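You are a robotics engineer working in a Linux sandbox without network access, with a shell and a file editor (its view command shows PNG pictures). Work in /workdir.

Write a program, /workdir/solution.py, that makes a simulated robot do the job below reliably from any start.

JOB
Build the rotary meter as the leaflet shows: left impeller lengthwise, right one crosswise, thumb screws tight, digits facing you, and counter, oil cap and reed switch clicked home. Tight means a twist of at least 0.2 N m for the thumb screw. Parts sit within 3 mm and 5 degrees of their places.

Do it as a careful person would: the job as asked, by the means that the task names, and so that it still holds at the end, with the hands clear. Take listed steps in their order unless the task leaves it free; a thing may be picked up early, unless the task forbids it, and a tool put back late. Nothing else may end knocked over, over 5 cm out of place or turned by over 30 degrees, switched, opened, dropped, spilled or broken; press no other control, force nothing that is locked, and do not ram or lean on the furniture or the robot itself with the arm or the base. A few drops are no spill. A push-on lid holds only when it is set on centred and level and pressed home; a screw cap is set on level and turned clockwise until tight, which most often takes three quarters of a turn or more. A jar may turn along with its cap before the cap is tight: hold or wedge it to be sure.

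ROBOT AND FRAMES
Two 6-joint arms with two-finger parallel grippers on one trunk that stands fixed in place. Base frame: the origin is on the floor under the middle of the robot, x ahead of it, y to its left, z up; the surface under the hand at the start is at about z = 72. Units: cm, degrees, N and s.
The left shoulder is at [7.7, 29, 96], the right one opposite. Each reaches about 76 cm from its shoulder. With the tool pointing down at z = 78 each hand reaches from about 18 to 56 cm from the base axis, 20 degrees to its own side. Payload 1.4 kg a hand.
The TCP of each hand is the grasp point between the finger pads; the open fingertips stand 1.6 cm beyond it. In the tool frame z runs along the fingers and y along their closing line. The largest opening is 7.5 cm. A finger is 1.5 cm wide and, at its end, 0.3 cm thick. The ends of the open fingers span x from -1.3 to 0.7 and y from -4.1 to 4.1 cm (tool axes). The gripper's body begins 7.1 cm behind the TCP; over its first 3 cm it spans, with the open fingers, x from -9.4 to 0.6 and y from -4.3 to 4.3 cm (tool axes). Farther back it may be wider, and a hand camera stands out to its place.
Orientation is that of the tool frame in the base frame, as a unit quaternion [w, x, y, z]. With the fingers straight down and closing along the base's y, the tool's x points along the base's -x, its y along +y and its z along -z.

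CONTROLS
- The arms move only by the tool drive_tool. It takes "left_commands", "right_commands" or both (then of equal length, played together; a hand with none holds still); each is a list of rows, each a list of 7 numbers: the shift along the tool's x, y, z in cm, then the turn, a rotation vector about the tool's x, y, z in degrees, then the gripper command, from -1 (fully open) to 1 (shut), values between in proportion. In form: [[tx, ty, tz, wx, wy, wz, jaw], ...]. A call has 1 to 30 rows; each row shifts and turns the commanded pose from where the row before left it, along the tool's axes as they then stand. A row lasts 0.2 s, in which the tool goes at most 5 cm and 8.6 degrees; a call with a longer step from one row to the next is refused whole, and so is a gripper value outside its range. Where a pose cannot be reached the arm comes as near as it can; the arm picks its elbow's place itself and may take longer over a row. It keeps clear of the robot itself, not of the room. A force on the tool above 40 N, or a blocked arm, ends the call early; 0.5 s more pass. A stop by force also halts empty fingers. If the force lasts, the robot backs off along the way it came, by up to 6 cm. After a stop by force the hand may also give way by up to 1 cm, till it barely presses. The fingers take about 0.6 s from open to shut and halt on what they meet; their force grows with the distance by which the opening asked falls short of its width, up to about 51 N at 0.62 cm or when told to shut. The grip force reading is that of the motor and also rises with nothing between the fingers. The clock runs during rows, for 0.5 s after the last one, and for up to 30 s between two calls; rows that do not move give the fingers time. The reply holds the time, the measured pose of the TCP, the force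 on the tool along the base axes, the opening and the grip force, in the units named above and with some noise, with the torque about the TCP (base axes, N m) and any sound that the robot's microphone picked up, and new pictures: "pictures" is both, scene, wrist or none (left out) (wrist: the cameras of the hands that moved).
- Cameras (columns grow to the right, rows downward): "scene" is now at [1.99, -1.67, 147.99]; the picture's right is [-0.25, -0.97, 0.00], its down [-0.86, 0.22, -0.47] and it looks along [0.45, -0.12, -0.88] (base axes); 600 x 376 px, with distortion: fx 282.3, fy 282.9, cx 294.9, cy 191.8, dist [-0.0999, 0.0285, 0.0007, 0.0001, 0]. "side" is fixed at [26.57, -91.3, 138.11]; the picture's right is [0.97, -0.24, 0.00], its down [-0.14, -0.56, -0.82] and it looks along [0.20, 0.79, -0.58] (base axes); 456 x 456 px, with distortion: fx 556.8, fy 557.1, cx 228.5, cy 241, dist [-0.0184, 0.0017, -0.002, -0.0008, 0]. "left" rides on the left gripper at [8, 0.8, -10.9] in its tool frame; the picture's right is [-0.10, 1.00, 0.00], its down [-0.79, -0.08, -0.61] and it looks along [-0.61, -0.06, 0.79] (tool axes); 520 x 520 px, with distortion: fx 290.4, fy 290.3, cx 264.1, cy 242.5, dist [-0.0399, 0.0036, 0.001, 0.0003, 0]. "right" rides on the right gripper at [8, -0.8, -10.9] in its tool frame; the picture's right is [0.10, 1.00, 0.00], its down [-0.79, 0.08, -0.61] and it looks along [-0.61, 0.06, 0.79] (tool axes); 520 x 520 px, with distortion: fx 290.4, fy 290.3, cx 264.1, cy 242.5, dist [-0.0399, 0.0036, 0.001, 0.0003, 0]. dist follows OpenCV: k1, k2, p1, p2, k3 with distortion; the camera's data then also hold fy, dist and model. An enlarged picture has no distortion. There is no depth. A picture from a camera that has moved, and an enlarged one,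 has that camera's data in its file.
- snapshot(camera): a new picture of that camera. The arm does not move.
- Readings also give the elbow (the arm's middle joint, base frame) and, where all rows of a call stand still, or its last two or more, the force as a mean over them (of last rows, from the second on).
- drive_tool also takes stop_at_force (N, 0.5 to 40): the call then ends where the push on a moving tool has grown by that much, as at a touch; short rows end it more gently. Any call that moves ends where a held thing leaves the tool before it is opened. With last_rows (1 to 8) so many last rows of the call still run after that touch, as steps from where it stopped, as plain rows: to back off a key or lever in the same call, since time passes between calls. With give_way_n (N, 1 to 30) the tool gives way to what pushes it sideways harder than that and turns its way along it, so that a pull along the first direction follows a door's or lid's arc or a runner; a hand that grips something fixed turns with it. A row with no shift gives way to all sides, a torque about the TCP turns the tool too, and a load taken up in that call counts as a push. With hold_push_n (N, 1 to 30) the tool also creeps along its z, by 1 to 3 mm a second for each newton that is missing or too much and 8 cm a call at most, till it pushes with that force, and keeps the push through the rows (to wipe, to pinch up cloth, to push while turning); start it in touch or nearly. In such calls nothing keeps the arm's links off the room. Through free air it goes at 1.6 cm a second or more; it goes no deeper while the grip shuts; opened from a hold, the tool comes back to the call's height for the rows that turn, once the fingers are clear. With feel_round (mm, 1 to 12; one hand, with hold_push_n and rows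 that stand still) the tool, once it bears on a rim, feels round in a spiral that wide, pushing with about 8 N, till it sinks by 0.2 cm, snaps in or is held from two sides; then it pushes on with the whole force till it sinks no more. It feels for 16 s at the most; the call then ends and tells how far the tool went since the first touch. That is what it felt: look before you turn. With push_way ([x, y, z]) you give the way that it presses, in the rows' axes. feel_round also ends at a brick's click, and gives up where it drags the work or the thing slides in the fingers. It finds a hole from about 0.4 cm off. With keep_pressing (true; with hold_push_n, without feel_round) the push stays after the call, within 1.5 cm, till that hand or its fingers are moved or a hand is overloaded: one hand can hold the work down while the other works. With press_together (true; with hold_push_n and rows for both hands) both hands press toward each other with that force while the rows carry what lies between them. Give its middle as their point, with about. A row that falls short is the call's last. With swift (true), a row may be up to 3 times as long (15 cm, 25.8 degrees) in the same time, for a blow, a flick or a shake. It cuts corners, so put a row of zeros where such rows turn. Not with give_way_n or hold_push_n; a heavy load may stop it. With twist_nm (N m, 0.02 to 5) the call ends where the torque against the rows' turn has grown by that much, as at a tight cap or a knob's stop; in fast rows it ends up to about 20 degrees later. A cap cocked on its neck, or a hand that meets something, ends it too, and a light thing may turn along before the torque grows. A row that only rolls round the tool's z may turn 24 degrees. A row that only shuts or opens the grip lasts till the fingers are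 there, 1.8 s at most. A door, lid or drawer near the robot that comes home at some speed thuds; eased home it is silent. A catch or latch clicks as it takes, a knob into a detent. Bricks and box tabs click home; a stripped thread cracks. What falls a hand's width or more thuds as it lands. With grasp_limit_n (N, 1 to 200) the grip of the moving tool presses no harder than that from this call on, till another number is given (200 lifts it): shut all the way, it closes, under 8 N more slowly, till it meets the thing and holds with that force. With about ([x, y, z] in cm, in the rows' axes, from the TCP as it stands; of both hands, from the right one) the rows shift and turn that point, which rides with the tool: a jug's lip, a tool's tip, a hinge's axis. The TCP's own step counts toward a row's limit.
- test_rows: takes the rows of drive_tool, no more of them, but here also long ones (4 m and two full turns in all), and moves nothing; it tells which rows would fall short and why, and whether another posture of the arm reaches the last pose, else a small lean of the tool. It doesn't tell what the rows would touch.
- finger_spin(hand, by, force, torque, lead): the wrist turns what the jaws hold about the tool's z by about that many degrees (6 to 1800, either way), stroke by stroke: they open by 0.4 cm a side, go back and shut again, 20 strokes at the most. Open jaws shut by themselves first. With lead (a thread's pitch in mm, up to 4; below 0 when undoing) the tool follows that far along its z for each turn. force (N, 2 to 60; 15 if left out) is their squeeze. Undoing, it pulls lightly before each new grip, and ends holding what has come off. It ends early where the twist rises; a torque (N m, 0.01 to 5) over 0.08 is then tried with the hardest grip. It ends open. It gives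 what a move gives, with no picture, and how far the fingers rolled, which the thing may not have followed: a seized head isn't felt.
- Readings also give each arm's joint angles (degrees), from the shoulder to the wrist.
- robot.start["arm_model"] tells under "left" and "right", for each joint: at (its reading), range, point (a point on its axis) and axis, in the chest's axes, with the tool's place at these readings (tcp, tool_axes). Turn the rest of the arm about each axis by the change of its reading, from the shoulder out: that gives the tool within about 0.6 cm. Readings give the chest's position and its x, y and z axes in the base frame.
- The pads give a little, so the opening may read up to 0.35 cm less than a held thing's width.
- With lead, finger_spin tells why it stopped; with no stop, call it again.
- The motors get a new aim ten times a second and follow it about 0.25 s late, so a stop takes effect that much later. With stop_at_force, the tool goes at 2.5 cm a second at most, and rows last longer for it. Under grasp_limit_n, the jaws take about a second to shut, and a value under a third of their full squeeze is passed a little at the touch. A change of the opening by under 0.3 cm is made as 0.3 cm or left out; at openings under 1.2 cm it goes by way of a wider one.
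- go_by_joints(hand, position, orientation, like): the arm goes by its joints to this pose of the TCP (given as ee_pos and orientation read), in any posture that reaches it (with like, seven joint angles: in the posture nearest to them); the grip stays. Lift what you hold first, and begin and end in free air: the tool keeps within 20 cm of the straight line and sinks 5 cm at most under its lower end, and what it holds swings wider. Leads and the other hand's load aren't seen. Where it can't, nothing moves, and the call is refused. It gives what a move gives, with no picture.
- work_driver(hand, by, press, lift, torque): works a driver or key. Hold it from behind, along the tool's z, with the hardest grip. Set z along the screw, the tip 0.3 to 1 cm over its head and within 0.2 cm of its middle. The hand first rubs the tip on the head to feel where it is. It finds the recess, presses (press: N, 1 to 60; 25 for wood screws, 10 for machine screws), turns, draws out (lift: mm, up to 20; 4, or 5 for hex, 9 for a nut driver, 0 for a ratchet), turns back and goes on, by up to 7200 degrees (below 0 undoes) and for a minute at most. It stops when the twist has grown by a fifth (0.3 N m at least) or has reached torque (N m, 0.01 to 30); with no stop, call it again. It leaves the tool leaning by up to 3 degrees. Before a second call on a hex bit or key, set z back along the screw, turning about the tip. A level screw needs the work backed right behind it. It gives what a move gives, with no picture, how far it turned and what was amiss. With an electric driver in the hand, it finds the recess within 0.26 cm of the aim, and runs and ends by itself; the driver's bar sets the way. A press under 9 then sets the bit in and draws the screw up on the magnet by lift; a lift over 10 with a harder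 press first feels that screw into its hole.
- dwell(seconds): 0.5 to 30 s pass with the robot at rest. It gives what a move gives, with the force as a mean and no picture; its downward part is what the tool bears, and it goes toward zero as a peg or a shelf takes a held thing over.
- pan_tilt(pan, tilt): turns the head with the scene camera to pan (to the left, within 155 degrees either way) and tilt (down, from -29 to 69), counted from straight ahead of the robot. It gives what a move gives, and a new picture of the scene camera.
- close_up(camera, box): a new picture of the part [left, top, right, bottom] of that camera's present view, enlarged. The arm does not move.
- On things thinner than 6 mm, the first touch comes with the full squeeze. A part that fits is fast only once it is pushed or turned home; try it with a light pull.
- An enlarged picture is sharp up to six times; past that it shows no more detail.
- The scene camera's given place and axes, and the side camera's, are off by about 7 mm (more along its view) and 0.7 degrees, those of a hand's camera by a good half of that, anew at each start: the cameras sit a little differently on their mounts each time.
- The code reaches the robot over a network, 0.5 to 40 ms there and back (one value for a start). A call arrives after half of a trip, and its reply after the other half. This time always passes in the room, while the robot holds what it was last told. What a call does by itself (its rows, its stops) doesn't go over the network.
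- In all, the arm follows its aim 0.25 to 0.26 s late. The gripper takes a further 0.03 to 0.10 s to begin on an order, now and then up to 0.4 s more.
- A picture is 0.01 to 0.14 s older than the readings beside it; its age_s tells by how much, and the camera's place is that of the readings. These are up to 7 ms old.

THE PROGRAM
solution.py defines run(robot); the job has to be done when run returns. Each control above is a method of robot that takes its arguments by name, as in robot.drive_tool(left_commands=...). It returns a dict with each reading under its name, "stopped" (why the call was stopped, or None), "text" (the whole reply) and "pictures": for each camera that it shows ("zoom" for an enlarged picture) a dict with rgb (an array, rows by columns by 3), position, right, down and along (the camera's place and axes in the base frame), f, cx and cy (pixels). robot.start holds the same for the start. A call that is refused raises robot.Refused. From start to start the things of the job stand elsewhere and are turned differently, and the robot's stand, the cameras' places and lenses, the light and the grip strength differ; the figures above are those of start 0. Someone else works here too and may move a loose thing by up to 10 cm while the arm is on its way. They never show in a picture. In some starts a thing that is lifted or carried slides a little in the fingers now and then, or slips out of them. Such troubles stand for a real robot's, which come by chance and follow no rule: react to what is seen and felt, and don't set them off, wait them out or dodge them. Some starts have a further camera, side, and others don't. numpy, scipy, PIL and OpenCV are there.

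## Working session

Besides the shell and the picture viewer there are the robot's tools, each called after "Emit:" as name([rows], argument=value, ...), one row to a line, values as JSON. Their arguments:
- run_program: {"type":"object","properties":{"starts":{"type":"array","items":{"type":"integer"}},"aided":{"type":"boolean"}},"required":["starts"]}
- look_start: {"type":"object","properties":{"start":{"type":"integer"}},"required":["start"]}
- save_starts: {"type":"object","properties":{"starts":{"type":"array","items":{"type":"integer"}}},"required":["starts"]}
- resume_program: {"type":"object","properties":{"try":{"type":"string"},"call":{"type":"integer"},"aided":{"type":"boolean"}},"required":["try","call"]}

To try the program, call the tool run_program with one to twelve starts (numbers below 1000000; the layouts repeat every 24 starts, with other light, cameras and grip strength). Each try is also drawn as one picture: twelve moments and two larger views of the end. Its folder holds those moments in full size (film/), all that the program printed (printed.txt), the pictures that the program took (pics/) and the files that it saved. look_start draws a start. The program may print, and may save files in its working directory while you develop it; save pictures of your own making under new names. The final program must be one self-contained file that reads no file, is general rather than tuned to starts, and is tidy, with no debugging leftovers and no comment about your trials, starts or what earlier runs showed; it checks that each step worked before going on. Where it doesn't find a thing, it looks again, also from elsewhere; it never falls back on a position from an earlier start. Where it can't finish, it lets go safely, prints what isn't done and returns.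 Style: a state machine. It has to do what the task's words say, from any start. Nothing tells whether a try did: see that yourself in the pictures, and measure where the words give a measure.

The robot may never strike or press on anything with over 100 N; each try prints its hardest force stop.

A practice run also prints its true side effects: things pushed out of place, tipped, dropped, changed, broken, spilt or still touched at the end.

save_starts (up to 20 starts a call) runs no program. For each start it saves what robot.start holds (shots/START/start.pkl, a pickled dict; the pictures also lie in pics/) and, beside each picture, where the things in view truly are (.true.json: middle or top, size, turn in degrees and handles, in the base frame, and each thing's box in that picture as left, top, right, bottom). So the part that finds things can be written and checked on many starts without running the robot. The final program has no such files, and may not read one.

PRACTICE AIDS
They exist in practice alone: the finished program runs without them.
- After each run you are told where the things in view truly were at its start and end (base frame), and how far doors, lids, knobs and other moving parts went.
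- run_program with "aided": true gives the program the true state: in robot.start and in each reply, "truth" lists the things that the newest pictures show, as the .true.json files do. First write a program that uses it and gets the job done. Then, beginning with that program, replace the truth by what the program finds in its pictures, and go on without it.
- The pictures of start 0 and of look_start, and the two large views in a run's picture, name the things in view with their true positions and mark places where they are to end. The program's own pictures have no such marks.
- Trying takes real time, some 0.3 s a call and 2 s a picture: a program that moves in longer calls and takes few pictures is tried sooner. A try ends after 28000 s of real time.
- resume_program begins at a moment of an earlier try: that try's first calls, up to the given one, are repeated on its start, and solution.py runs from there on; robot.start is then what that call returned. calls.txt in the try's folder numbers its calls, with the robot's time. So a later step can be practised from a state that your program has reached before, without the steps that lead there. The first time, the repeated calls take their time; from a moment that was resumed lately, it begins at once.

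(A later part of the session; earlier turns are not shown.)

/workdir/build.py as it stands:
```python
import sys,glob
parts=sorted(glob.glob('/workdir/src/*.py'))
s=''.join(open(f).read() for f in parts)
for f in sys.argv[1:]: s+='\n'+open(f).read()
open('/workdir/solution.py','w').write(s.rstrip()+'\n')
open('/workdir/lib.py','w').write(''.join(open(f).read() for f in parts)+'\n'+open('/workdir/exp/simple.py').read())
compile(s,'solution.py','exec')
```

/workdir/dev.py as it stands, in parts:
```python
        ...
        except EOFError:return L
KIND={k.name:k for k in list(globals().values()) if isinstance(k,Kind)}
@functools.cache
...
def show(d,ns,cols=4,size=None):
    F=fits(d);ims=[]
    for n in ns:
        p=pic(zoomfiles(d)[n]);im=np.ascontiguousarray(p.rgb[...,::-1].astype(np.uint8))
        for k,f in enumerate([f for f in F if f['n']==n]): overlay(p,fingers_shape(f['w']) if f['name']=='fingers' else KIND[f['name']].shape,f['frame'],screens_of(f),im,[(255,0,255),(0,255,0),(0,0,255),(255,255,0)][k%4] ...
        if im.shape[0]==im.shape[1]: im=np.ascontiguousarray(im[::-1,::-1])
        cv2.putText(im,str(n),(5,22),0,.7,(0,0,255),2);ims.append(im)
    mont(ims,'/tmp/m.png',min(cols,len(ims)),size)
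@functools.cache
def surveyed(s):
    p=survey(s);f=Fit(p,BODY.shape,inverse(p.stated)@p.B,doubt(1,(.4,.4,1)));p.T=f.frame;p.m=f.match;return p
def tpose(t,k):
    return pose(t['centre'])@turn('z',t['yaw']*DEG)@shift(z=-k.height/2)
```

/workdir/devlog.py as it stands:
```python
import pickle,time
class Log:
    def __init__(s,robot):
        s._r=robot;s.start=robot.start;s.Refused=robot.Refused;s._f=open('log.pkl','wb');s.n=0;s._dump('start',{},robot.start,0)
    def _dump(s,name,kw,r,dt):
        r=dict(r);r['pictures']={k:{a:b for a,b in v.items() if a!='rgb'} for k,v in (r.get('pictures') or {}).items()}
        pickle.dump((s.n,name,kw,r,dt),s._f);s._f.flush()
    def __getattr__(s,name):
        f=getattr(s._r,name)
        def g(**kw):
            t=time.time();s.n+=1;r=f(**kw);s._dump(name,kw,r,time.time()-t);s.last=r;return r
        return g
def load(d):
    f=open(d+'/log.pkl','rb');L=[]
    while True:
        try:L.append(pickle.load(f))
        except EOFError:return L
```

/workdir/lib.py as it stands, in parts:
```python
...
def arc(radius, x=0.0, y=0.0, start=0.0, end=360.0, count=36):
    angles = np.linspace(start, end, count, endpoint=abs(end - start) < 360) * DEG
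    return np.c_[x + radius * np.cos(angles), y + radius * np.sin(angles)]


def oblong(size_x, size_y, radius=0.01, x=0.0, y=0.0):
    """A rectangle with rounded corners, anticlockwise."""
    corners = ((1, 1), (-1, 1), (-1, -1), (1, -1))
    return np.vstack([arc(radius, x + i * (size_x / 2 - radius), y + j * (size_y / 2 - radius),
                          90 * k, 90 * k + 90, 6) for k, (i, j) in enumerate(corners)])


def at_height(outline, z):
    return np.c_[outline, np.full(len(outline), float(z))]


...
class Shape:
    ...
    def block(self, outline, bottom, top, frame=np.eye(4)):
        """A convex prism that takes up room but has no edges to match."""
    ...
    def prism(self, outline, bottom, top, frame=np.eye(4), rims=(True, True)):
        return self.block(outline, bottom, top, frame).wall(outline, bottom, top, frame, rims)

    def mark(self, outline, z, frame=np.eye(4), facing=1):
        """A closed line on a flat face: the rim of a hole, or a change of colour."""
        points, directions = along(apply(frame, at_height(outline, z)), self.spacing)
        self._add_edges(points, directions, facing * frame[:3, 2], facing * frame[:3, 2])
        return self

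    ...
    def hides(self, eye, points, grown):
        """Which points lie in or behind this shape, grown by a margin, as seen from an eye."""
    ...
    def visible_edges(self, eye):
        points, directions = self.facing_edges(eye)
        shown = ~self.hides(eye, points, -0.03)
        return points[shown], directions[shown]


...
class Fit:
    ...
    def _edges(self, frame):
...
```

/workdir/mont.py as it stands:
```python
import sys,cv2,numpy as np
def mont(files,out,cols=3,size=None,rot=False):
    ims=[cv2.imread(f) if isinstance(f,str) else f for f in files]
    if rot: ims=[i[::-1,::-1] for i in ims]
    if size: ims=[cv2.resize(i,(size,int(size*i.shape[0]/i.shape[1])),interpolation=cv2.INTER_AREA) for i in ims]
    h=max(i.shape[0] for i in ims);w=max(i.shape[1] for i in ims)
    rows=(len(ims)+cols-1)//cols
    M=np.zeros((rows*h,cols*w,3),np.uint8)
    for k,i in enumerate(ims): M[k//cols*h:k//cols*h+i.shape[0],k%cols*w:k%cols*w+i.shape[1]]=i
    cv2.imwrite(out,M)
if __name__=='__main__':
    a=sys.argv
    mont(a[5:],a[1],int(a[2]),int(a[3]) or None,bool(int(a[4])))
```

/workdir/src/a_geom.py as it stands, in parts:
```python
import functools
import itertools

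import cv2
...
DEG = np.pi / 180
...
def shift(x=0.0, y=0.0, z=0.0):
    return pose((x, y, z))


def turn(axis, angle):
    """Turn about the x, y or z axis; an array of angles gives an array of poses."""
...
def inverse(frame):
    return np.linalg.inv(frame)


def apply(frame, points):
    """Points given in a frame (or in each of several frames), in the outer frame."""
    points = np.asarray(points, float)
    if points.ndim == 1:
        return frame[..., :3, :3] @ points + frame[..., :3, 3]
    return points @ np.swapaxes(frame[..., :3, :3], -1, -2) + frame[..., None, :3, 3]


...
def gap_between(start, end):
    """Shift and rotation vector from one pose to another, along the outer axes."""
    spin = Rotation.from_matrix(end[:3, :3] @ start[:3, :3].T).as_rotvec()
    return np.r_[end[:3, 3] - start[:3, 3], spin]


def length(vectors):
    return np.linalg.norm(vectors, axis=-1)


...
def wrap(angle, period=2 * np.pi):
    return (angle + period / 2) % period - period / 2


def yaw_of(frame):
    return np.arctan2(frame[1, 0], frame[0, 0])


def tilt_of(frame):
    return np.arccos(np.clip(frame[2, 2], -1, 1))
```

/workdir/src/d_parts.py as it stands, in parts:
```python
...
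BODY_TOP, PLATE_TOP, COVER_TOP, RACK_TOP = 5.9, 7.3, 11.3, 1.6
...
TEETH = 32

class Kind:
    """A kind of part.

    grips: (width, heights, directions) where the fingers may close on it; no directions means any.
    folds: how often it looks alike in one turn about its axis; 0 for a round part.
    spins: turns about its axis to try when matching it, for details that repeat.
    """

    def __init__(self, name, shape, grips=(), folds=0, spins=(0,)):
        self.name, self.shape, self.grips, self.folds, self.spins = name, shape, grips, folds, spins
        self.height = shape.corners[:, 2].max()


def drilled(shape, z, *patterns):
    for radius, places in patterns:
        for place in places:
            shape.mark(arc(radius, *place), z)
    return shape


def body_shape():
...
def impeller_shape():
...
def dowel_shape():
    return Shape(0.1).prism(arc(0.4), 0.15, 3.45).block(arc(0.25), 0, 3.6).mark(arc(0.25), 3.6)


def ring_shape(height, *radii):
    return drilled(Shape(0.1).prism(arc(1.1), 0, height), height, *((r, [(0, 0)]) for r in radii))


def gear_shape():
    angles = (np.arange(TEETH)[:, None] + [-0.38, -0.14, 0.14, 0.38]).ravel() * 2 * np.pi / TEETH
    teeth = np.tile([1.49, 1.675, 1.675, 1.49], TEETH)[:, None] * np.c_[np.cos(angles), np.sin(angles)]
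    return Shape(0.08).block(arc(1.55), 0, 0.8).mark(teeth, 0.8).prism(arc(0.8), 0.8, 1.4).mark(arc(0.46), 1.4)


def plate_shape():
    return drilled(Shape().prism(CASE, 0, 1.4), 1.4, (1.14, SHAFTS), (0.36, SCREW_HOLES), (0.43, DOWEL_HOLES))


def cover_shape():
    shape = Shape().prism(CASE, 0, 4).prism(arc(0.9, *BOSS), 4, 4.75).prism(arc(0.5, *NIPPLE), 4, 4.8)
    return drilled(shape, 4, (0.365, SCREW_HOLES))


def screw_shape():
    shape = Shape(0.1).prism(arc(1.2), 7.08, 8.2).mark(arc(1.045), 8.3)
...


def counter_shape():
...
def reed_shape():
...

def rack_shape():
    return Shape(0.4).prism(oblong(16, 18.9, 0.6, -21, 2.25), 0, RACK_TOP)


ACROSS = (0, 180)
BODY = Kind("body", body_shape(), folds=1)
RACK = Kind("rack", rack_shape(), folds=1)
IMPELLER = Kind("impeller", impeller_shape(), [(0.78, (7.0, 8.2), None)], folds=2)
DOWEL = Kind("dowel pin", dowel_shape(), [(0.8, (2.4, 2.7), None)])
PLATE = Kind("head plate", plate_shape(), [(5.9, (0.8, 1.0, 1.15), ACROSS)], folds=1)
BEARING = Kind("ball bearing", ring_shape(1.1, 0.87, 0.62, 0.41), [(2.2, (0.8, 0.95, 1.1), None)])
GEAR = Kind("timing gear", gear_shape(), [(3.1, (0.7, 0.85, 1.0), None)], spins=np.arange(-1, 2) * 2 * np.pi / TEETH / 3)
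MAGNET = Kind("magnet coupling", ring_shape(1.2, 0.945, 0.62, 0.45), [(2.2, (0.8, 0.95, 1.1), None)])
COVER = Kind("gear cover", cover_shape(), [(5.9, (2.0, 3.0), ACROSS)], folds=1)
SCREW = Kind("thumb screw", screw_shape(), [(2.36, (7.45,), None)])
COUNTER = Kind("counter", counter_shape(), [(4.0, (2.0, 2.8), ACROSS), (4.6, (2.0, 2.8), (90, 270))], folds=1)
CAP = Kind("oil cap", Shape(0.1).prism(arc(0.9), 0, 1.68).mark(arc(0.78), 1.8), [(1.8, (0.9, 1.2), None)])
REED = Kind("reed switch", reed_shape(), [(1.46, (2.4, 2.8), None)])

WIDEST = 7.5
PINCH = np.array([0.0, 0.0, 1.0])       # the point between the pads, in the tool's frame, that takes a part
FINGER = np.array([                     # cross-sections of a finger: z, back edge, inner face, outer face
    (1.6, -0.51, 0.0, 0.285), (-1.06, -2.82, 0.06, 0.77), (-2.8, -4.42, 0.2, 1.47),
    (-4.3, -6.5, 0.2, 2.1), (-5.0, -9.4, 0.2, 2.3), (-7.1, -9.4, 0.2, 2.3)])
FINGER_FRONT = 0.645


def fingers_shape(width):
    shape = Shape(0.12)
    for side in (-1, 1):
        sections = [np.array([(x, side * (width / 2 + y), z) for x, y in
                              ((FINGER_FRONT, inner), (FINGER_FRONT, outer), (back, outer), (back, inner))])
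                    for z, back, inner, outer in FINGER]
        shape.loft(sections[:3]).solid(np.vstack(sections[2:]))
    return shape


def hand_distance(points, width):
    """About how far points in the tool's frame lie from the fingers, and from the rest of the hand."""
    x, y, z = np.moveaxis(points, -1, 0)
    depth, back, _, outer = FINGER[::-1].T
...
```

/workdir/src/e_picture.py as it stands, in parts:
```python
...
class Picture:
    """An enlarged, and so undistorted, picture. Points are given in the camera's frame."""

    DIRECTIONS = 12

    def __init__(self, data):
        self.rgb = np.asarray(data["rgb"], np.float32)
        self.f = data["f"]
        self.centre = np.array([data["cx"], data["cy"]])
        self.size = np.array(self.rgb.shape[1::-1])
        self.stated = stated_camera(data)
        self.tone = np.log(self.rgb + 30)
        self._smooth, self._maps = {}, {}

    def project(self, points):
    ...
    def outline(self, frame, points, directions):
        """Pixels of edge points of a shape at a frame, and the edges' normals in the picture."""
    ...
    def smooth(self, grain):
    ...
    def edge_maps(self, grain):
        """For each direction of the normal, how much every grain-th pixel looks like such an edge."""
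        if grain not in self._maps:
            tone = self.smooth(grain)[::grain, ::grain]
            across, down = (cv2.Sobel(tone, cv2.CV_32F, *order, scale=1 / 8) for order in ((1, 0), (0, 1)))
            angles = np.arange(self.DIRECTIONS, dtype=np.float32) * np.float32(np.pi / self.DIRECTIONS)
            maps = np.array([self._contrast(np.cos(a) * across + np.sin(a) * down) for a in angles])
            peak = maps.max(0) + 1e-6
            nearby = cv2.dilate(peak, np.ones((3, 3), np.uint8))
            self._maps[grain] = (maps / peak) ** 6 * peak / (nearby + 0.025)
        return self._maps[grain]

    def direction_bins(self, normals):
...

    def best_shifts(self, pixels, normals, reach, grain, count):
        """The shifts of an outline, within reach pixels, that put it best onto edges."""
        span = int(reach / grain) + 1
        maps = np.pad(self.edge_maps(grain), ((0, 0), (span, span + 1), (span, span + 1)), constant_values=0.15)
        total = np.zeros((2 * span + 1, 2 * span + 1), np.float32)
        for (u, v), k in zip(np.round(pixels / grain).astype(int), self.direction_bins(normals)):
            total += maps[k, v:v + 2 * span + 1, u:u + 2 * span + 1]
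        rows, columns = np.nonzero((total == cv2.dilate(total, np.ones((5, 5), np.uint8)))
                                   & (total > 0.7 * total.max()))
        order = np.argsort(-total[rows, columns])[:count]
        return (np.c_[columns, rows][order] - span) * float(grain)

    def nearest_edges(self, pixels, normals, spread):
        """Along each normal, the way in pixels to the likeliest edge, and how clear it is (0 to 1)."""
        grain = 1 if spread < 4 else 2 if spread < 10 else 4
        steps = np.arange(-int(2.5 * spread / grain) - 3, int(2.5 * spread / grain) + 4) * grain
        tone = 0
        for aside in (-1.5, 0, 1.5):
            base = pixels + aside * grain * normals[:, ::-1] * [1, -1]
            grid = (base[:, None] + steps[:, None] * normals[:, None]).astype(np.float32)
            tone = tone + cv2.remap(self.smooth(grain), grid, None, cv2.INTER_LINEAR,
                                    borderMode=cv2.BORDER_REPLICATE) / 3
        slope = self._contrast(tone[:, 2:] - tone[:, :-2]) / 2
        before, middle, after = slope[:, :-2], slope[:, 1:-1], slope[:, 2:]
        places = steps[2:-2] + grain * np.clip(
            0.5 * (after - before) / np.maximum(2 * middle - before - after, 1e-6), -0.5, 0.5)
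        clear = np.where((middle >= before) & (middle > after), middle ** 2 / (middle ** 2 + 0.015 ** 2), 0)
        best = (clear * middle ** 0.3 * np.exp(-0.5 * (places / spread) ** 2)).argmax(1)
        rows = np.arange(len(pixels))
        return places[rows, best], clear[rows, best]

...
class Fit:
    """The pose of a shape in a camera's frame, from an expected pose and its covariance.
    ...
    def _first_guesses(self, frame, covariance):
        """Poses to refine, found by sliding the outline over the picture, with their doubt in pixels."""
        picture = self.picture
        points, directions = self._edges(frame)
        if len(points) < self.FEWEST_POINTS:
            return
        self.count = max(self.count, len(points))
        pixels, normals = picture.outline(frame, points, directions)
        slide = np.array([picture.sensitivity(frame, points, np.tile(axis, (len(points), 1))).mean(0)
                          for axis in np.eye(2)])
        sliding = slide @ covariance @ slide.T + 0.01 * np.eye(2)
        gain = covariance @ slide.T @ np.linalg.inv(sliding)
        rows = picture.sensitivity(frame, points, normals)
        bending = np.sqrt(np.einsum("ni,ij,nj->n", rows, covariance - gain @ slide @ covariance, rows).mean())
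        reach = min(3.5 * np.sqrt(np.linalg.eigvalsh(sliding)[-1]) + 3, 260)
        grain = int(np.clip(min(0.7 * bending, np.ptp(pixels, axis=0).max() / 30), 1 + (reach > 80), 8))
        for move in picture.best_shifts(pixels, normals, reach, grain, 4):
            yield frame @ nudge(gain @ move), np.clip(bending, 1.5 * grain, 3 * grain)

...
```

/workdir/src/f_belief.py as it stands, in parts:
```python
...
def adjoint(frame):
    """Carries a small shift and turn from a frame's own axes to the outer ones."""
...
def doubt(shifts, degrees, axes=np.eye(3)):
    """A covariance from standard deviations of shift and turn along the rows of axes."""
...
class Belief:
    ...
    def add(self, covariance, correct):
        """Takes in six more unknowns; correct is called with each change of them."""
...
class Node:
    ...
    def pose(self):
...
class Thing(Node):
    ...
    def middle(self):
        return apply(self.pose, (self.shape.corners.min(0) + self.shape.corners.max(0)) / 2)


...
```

```bash
cd /workdir && cp -r src /tmp/src_s2 && python3 - <<'E'
p='src/d_parts.py';s=open(p).read()
a=s.index('class Kind');b=s.index('def drilled')
s=s[:a]+'''class Rest:
    """A way of lying: the axis is tilted about a point of it, so far along it and so high up."""

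    def __init__(self, tilt=0.0, along=0.0, height=0.0, slack=(0.5, 0.5)):
        self.tilted = turn("x", tilt * DEG) @ shift(z=-along)
        self.frame, self.slack = shift(z=height) @ self.tilted, slack
        self.lying = tilt % 180 != 0

    def covariance(self, across, degrees):
        change = adjoint(inverse(self.tilted))
        return change @ doubt((across, across, 0.12 if self.lying else 0.05), (*self.slack, degrees)) @ change.T


STANDING, IN_HOLE = Rest(), Rest(slack=(2.5, 2.5))


@dataclass(eq=False)
class Kind:
    name: str
    shape: Shape
    grips: tuple = ()       # (width, heights, directions) where the fingers may close; no directions means any
    folds: int = 0          # how often it looks alike in one turn about its axis; 0 for a round part
    spins: tuple = (0,)     # turns about its axis to try when matching it, for details that repeat
    rests: tuple = (STANDING,)
    holes: tuple = ()       # the places that the rack has for it
    tint: tuple = ()        # a colour, and points of its skin that have it

    @property
    def middle(self):
        return (self.shape.corners.min(0) + self.shape.corners.max(0)) / 2

    @property
    def radius(self):
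        return length(self.shape.corners - self.middle).max()


'''+s[b:]
a=s.index('def rack_shape');b=s.index('WIDEST =')
s=s[:a]+'''def rack_shape():
    return Shape(0.4).prism(oblong(16, 18.9, 0.6, -21, 2.25), 0, RACK_TOP)


def leaflet_shape():
    board = turn("x", 67 * DEG)
    shape = Shape(0.5).block(oblong(42, 40, y=20), -0.4, 0, board).mark(oblong(42, 0.02), 0, board)
    return shape.mark(oblong(10.4, 7.2, x=12.1, y=4.85), 0, board).mark(oblong(8.1, 3.9, 0.3, 12.1, 4.85), 0, board)


def neighbours_shape():
    """The tray to the left of the mat, and the other station with its glass tube to the right."""
    shape = Shape(0.5).block(oblong(18.4, 43, 0.5, -45.3, 2.6), 0, 3).block(oblong(11, 18, 0.5, 41, 2), 0, 1.6)
    return shape.block(oblong(30, 25, 1, 52, -1.5), 0, 5).block(arc(1.5, 38.2, 8.5), 0, 14)


def rings(radius, *heights, x=0.0):
    return np.vstack([at_height(arc(radius, x, count=12), z) for z in heights])


# A colour: weights for the logarithms of red, green and blue, and the least that their sum comes to.
RED, GREEN, BLUE = ((1, -1, 0), 0.16), ((-0.5, 1, -0.5), 0.08), ((-1, 0, 1), 0.14)
YELLOW, DARK = ((0.5, 0.5, -1), 0.06), ((-0.33, -0.33, -0.33), 0.15)
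ACROSS, LENGTHWISE, LEVEL = (90, 270), (0, 180), (2, 0.5)

BODY = Kind("meter body", body_shape(), folds=1, tint=(YELLOW, at_height(oblong(11, 4.6), BODY_TOP)))
RACK = Kind("rack", rack_shape(), folds=1)
LEAFLET = Kind("leaflet", leaflet_shape(), folds=1)
NEIGHBOURS = neighbours_shape().skin
IMPELLER = Kind("impeller", impeller_shape(), ((0.78, (7.0, 8.2), None), (4.6, (3.6, 2.0), LENGTHWISE)), folds=2,
                rests=(STANDING, *(Rest(tilt, 0.8, 1.08, (5, 3)) for tilt in (90, 73, 57))),
                holes=((-25.5, 9, 0.8), (-16.5, 9, 0.8)),
                tint=(DARK, np.vstack([rings(1.1, 2, 4, x=x) for x in (-1.2, 1.2)])))
DOWEL = Kind("dowel pin", dowel_shape(), ((0.8, (2.4, 2.7), None),), rests=(STANDING, Rest(90, 1.8, 0.4, LEVEL)),
             holes=((-26.5, -5, 0.4), (-21, -5, 0.4)))
PLATE = Kind("head plate", plate_shape(), ((5.9, (0.8, 1.0, 1.15), ACROSS),), folds=1)
BEARING = Kind("ball bearing", ring_shape(1.1, 0.87, 0.62, 0.41), ((2.2, (1.1, 1.2, 0.95), None),),
               tint=(RED, rings(0.75, 1.1)))
GEAR = Kind("timing gear", gear_shape(), ((3.1, (0.85, 1.0, 1.1), None),),
            spins=tuple(np.arange(-1, 2) * 2 * np.pi / TEETH / 3))
MAGNET = Kind("magnet coupling", ring_shape(1.2, 0.945, 0.62, 0.45), ((2.2, (0.95, 1.1, 1.25), None),),
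              tint=(RED, np.vstack([rings(1.02, 1.2), rings(1.1, 0.3, 0.6, 0.9)])))
COVER = Kind("gear cover", cover_shape(), ((5.9, (2.0, 3.0), ACROSS),), folds=1,
             tint=(YELLOW, at_height(oblong(8, 5), 4)))
SCREW = Kind("thumb screw", screw_shape(), ((2.4, (7.65,), None),),
             rests=(STANDING, *(Rest(tilt, 7.65, 1.25, (4, 0.5)) for tilt in (83, 98))),
             holes=((-25.5, 1.6, 0.4), (-16.5, 1.6, 0.4)), tint=(DARK, np.vstack([rings(1.2, 7.4, 7.9), rings(0.6, 8.3)])))
COUNTER = Kind("counter", counter_shape(), ((4.0, (2.0, 2.8), ACROSS), (4.6, (2.0, 2.8), LENGTHWISE)), folds=1)
CAP = Kind("oil cap", Shape(0.1).prism(arc(0.9), 0, 1.68).mark(arc(0.78), 1.8), ((1.8, (1.0, 1.3), None),),
           rests=(STANDING, Rest(90, 0.9, 0.9, LEVEL)), tint=(BLUE, rings(0.9, 0.6, 1.2)))
REED = Kind("reed switch", reed_shape(), ((1.46, (2.4, 2.8), None),), rests=(STANDING, Rest(90, 2.3, 0.75, LEVEL)),
            holes=((-15.5, -5, 0.4),), tint=(GREEN, rings(0.74, 1.8, 2.3, 2.8)))

'''+s[b:]
s=s.replace("ACROSS, LENGTHWISE, LEVEL = (90, 270), (0, 180)","ACROSS, LENGTHWISE, LEVEL = (0, 180), (90, 270)")
open(p,'w').write(s)
p='src/a_geom.py';s=open(p).read()
s=s.replace("import functools\nimport itertools\n","import enum\nimport functools\nimport itertools\nfrom dataclasses import dataclass\n")
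open(p,'w').write(s)
p='src/e_picture.py';s=open(p).read()
s=s.replace("    DIRECTIONS = 12\n","    DIRECTIONS, FARTHEST_SHIFT = 12, 260\n")
s=s.replace('''            self._maps[grain] = (maps / peak) ** 6 * peak / (nearby + 0.025)
''','''            border = 2 * self.FARTHEST_SHIFT // grain + 4
            self._maps[grain] = np.pad((maps / peak) ** 6 * peak / (nearby + 0.025),
                                       ((0, 0), (border, border), (border, border)), constant_values=0.15), border
''').replace('''looks like such an edge."""''','''looks like such an edge.

        The maps come with the width of the border that is laid round them.
        """''')
a=s.index('    def best_shifts');b=s.index('    def nearest_edges')
s=s[:a]+'''    def best_shifts(self, pixels, normals, reach, grain, count):
        """The shifts of an outline, within reach pixels, that put it best onto edges, and their scores."""
        span = int(min(reach, self.FARTHEST_SHIFT) / grain) + 1
        maps, border = self.edge_maps(grain)
        pixels = np.clip(pixels, -self.FARTHEST_SHIFT, self.size + self.FARTHEST_SHIFT)
        total = np.zeros((2 * span + 1, 2 * span + 1), np.float32)
        for (u, v), k in zip(np.round(pixels / grain).astype(int) + border - span, self.direction_bins(normals)):
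            total += maps[k, v:v + 2 * span + 1, u:u + 2 * span + 1]
        rows, columns = np.nonzero((total == cv2.dilate(total, np.ones((5, 5), np.uint8)))
                                   & (total >= 0.7 * total.max()))
        order = np.argsort(-total[rows, columns])[:count]
        return (np.c_[columns, rows][order] - span) * float(grain), total[rows, columns][order] / len(pixels)

    def has_colour(self, colour, tones):
        """Whether tones have a colour; darkness counts from the picture's usual brightness."""
        weights, least = colour
        return (tones - self.brightness) @ weights > least

'''+s[b:]
s=s.replace("        self._smooth, self._maps = {}, {}","        self.brightness = np.percentile(self.tone[::8, ::8], 60)\n        self._smooth, self._maps = {}, {}")
s=s.replace("reach = min(3.5 * np.sqrt(np.linalg.eigvalsh(sliding)[-1]) + 3, 260)","reach = 3.5 * np.sqrt(np.linalg.eigvalsh(sliding)[-1]) + 3").replace("picture.best_shifts(pixels, normals, reach, grain, 4):","picture.best_shifts(pixels, normals, reach, grain, 4)[0]:")
s=s.replace("DIRECTIONS, FARTHEST_SHIFT = 12, 260","DIRECTIONS, FARTHEST_SHIFT = 12, 220")
s+='''@dataclass
class Patch:
    """A level patch on which a part may rest in some ways, turned by some degrees or else by any."""

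    middle: tuple
    reach: tuple
    rests: tuple
    yaws: range = None

    def holds(self, point, border=0.0):
        return (abs(point[:2] - self.middle[:2]) <= np.add(self.reach, border)).all()

    def cells(self, size):
        counts = np.ceil(2 * np.array(self.reach) / size)
        xs, ys = ((np.arange(count) + 0.5 - count / 2) * size for count in counts)
        return [np.add(self.middle, (x, y, 0)) for x in xs for y in ys]


class Search:
    """Looks for a kind of part all over a patch. view is the patch's frame in that of the camera."""

    CELL_ANGLE, TRIES, LEAST_MATCH = 0.13, 10, 0.42

    def __init__(self, picture, view, kind, screens=()):
        self.picture, self.view, self.kind, self.screens = picture, view, kind, screens
        self.eye = inverse(view)[:3, 3]

    def finds(self, patch, allowed):
        """(match, frame, rest) of all that looks like the part at an allowed frame, the best first."""
        tried, found = [], []
        for score, frame, rest in sorted(self._guesses(patch), key=lambda guess: -guess[0]):
            if len(tried) == self.TRIES:
                break
            if any(self._alike(frame, other) for other in tried) or not allowed(frame):
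                continue
            tried.append(frame)
            fit = Fit(self.picture, self.kind.shape, self.view @ frame, rest.covariance(0.3, 5),
                      self.screens, self.kind.spins)
            if fit.match > self.LEAST_MATCH and self._shows_enough(fit) and self._right_colour(fit.frame):
                found.append((fit.merit, inverse(self.view) @ fit.frame, rest))
        return sorted(found, key=lambda find: -find[0])

    def _alike(self, frame, other):
        gap = gap_between(frame @ pose(self.kind.middle), other @ pose(self.kind.middle))
        return length(gap[:3]) < 0.4 * self.kind.radius and length(gap[3:]) < 12 * DEG

    def _shows_enough(self, fit):
        return fit.count > 0.35 * len(self.kind.shape.visible_edges(inverse(fit.frame)[:3, 3])[0])

    def _right_colour(self, frame):
        if not self.kind.tint:
            return True
        colour, points = self.kind.tint
        seen = apply(frame, points)
        for shape, place in [(self.kind.shape, frame), *self.screens]:
            seen = seen[~shape.hides(inverse(place)[:3, 3], apply(inverse(place), seen), -0.04)]
        pixels = self.picture.project(seen)
        columns, rows = pixels[self.picture.holds(pixels)].round().astype(int).T
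        return len(rows) > 1 and self.picture.has_colour(colour, np.median(self.picture.tone[rows, columns], 0))

    def _guesses(self, patch):
        picture, kind = self.picture, self.kind
        size = self.CELL_ANGLE * length(self.eye - patch.middle)
        for cell in patch.cells(size):
            seen = apply(self.view, cell + kind.middle)
            scale = picture.f / max(seen[2], 1)
            reach = scale * min(0.65 * size, 1.3 * max(patch.reach))
            if self._worth_a_look(picture.project(seen), reach + scale * kind.radius):
                for rest in patch.rests:
                    span = 360 if rest.lying else 360 // kind.folds if kind.folds else 1
                    for yaw in patch.yaws or range(0, span, 10):
                        frame = turn("z", yaw * DEG) @ rest.frame
                        frame[:3, 3] += cell - apply(frame, kind.middle) * [1, 1, 0]
                        for score, moved in self._slid(frame, reach, int(np.clip(scale * kind.radius / 16, 1, 12))):
                            if patch.holds(apply(moved, kind.middle)):
                                yield score, moved, rest

    def _worth_a_look(self, pixel, reach):
        (left, top), (right, bottom) = np.clip([pixel - reach, pixel + reach], 0, self.picture.size).astype(int)
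        tones = self.picture.smooth(2)[top:bottom:2, left:right:2]
        return tones.size and (not self.kind.tint or self.picture.has_colour(self.kind.tint[0], tones).any())

    def _slid(self, frame, reach, grain):
        """Scores and frames of the best places to which a frame slides on its level."""
        points, directions = self.kind.shape.visible_edges(apply(inverse(frame), self.eye))
        every = 1 + len(points) // 90
        pixels, normals = self.picture.outline(self.view @ frame, points[::every], directions[::every])
        middle = apply(frame, points.mean(0))
        shifts, scores = self.picture.best_shifts(pixels, normals, reach, grain, 3)
        rays = self.picture.rays(self.picture.project(apply(self.view, middle)) + shifts) @ self.view[:3, :3]
        places = self.eye + rays * (middle[2] - self.eye[2]) / np.minimum(rays[:, 2:], -1e-3)
        return [(score, pose(place - middle) @ frame) for score, place in zip(scores, places)]


'''
open(p,'w').write(s)
p='src/f_belief.py';s=open(p).read()
s=s.replace("apply(self.pose, (self.shape.corners.min(0) + self.shape.corners.max(0)) / 2)","apply(self.pose, self.kind.middle)")
open(p,'w').write(s)
p='dev.py';s=open(p).read()
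s=s.replace("shift(z=-k.height/2)","shift(z=-k.middle[2])").replace("KIND={k.name:k for k in list(globals().values()) if isinstance(k,Kind)}","KIND={k.name:k for k in list(globals().values()) if isinstance(k,Kind)};KIND['body']=BODY")
open(p,'w').write(s)
E
python3 build.py; cat > /tmp/det.py <<'E'
from dev import *
ORDER=[(COVER,1),(PLATE,1),(COUNTER,1),(IMPELLER,2),(SCREW,2),(GEAR,2),(BEARING,2),(MAGNET,1),(CAP,1),(REED,1),(DOWEL,2)]
for s in map(int,sys.argv[1:]):
    p=surveyed(s);known=[(BODY,np.eye(4)),(RACK,np.eye(4))];out=[]
    t0=time.time();r=Search(p,p.T,LEAFLET).finds(Patch((0,26,0),(14,9),(STANDING,),range(-12,13,4)),lambda f:True)
    print(s,'leaflet',[(round(m,2),f[:2,3].round(1).tolist(),round(yaw_of(f)/DEG)) for m,f,_ in r[:2]],'%.1fs'%(time.time()-t0))
    for k,n in ORDER:
        t0=time.time();got=[];rest=[]
        def allowed(f):
            P=apply(f,k.shape.skin[::7]*.7+.3*k.middle)
            return not any((np.array([(apply(inverse(T),P)@pl[:,:3].T+pl[:,3]).max(1) for pl in o.shape.solids]).min(0)<0).mean()>.35 for o,T in known)
        for patch in [Patch(h,(.7,.7),(IN_HOLE,)) for h in k.holes]+[Patch((-1,2,0),(38,25),k.rests)]:
            if len(got)==n: break
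            for m,f,_ in Search(p,p.T,k,[(o.shape,p.T@T) for o,T in known]).finds(patch,allowed):
                if not allowed(f): rest.append('(%.2f)'%m);continue
                if len(got)==n: rest.append('%.2f'%m);continue
                known.append((k,f));c=apply(p.B@f,k.middle);t=min([t for t in p.truth if t['name']==k.name],key=lambda t:length(c-t['centre']))
                e=length(c-t['centre']);ey=wrap(yaw_of(p.B@f)-t['yaw']*DEG,2*np.pi/k.folds)/DEG if k.folds else 0;et=tilt_of(f)/DEG-t['tilt']
                got.append('%.2f'%m+(' BAD %.1f %d %d'%(e,ey,et) if e>.6 or abs(ey)>5 or abs(et)>5 else ''))
        out.append('%s %s%s [%s] %.0fs'%(k.name.split()[-1][:4],' '.join(got),' MISSING'*(len(got)<n),' '.join([x for x in rest if x[0]!='('][:1]),time.time()-t0))
    print('  ',' | '.join(out),flush=True)
E
(./py /tmp/det.py 0 1 2 3 4 5 > /tmp/a.txt 2>&1 & ./py /tmp/det.py 6 7 8 9 10 11 > /tmp/b.txt 2>&1; wait); cat /tmp/a.txt /tmp/b.txt | sed 's/np.float64//g'
```

```text
0 leaflet [((0.53), [7.9, 17.9], 6), ((0.46), [-5.8, 17.0], 0)] 0.4s
   cove 0.86 [] 2s | plat 0.72 [] 1s | coun 0.93 [0.73] 1s | impe 0.74 0.85 [] 1s | scre 0.46 0.55 BAD 0.5 0 -7 [0.44] 3s | gear 0.75 0.72 [] 2s | bear 0.91 0.55 [] 1s | coup 0.63 [] 1s | cap 0.78 [] 1s | swit 0.71 [0.49] 3s | pin 0.70 0.68 [] 0s
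1 leaflet [((0.35), [0.6, 16.7], -1)] 0.6s
   cove 0.85 [] 2s | plat 0.75 [] 1s | coun 0.85 [0.46] 2s | impe 0.84 0.50 BAD 19.9 24 -34 [0.50] 7s | scre 0.64 0.56 BAD 0.8 0 12 [0.52] 4s | gear 0.70 0.70 [] 2s | bear 0.87 0.83 [] 1s | coup 0.69 [] 1s | cap 0.81 [] 1s | swit 0.77 [0.49] 3s | pin 0.77 0.69 [] 0s
2 leaflet [((0.6), [-9.5, 17.0], 0), ((0.49), [10.4, 17.0], 0)] 0.6s
   cove 0.85 [] 2s | plat 0.74 [] 2s | coun 0.85 [0.52] 2s | impe 0.61 0.46 BAD 25.1 -5 -4 [0.43] 8s | scre 0.51 0.59 BAD 6.1 0 -15 [0.58] 4s | gear 0.72 0.69 [] 2s | bear 0.87 0.86 [] 1s | coup 0.87 [] 1s | cap 0.79 [] 1s | swit 0.77 [0.64] 2s | pin 0.76 0.73 [] 0s
6 leaflet [((0.49), [-8.5, 21.2], 1)] 0.4s
   cove 0.81 [] 2s | plat 0.65 [] 1s | coun 0.91 [0.38] 2s | impe 0.69 0.74 [] 1s | scre 0.49 0.60 BAD 35.7 0 15 [0.57] 3s | gear 0.67 MISSING [] 2s | bear 0.85 0.84 [] 1s | coup 0.45 [] 1s | cap 0.79 [] 1s | swit 0.74 [] 2s | pin 0.44 0.85 BAD 13.1 0 89 [0.76] 2s
7 leaflet [((0.6), [-9.3, 17.0], 0), ((0.42), [3.7, 20.9], 3)] 0.4s
   cove 0.83 [] 2s | plat 0.72 [] 1s | coun 0.86 [0.65] 2s | impe 0.73 0.50 BAD 30.4 -53 84 [0.48] 7s | scre 0.51 0.61 [] 0s | gear 0.66 0.63 [] 2s | bear 0.85 0.84 [] 1s | coup 0.56 [0.47] 1s | cap 0.74 [] 1s | swit 0.76 [] 3s | pin 0.63 0.67 [] 0s
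8 leaflet [((0.53), [9.9, 16.9], 0)] 0.5s
   cove 0.85 [] 2s | plat 0.78 [0.45] 2s | coun 0.79 [0.56] 2s | impe 0.73 0.53 BAD 18.9 31 85 [0.50] 7s | scre 0.58 0.52 BAD 30.4 0 -19 [0.42] 4s | gear 0.71 0.69 [] 2s | bear 0.85 0.66 [] 1s | coup 0.67 [] 1s | cap 0.83 [] 1s | swit 0.53 BAD 29.4 0 -3 [0.42] 3s | pin 0.69 0.72 [] 0s
9 leaflet [((0.76), [1.7, 17.4], 1), ((0.52), [-11.6, 17.1], 1)] 0.6s
   cove 0.82 [] 3s | plat 0.68 [] 8s | coun 0.84 BAD 0.2 179 0 [0.61] 2s | impe 0.78 0.61 BAD 19.4 -56 87 [0.49] 7s | scre 0.51 0.62 [] 0s | gear 0.63 0.63 [] 2s | bear 0.85 0.85 [] 1s | coup 0.73 [0.49] 1s | cap 0.78 [] 2s | swit 0.58 BAD 27.1 0 89 [0.48] 3s | pin 0.69 0.73 [] 0s
10 leaflet [((0.57), [10.0, 21.7], 1), ((0.55), [-3.0, 17.0], 0)] 0.6s
   cove 0.83 [] 2s | plat 0.74 [] 1s | coun 0.88 [] 2s | impe 0.78 0.49 BAD 32.2 -88 -7 [] 7s | scre 0.57 0.60 [] 0s | gear 0.67 MISSING [] 2s | bear 0.83 MISSING [] 1s | coup 0.74 [] 1s | cap 0.80 [] 1s | swit 0.53 BAD 37.3 0 0 [0.50] 2s | pin 0.66 0.72 [] 0s
11 leaflet [((0.72), [4.0, 18.6], 6)] 0.4s
   cove 0.86 [] 2s | plat 0.74 [] 2s | coun 0.85 [0.52] 1s | impe 0.74 0.78 [0.50] 8s | scre 0.56 0.56 BAD 0.3 0 -5 [0.47] 4s | gear 0.67 0.54 [] 2s | bear 0.84 0.83 [] 1s | coup 0.59 [] 1s | cap 0.77 [0.51] 1s | swit 0.76 [0.54] 2s | pin 0.67 0.70 [] 0s
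```

```bash
cd /workdir && free -m | head -2; cat /sys/fs/cgroup/memory.max 2>/dev/null; cat > /tmp/g.py <<'E'
from dev import *
ims=[]
for s,nm in((0,'thumb screw'),(1,'impeller'),(1,'thumb screw'),(2,'impeller'),(2,'thumb screw'),(6,'thumb screw'),(7,'impeller'),(8,'impeller'),(8,'thumb screw'),(8,'reed switch'),(9,'impeller'),(9,'counter'),(9,'reed switch'),(10,'impeller'),(10,'reed switch'),(6,'timing gear')):
    p=surveyed(s);k=KIND[nm];V=p.T@inverse(p.B)
    for t in p.truth:
        c=apply(inverse(p.B),t['centre'])
        if t['name']!=nm or (abs(c[0]+21)<6 and abs(c[1]-5)<6): continue
        yaw=t['yaw']+(90 if t['tilt']>10 else 0);best=None
        for y in ((0,90,180,270) if t['tilt']>10 else (0,)):
            T=pose(t['centre'])@turn('z',(yaw+y)*DEG)@turn('x',t['tilt']*DEG)@pose(-k.middle)
            f=Fit(p,k.shape,V@T,doubt(.2,3),[(BODY.shape,p.T),(RACK.shape,p.T)],k.spins)
            if best is None or f.match>best.match: best=f;by=y
        f=best;u=p.project(apply(f.frame,k.middle));r=k.radius*f.scale*1.15;z=130/r
        M=np.array([[z,0,130-z*u[0]],[0,z,130-z*u[1]]]);im=cv2.warpAffine(p.rgb[...,::-1].astype(np.uint8),M,(260,260),flags=cv2.INTER_CUBIC)
        for a,b in p.project(apply(f.frame,f._edges(f.frame)[0]))[::2]@M[:,:2].T+M[:,2]: cv2.circle(im,(int(a*16),int(b*16)),10,(255,0,255),-1,cv2.LINE_AA,4)
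        cv2.putText(im,'%d %.2f %d'%(s,f.match,by),(3,15),0,.5,(0,0,255),1);ims.append(im)
    surveyed.cache_clear()
mont(ims,'/tmp/m.png',7)
E
./py /tmp/g.py
```

```text
               total        used        free      shared  buff/cache   available
Mem:            3984         294        3712          13         196        3690
```

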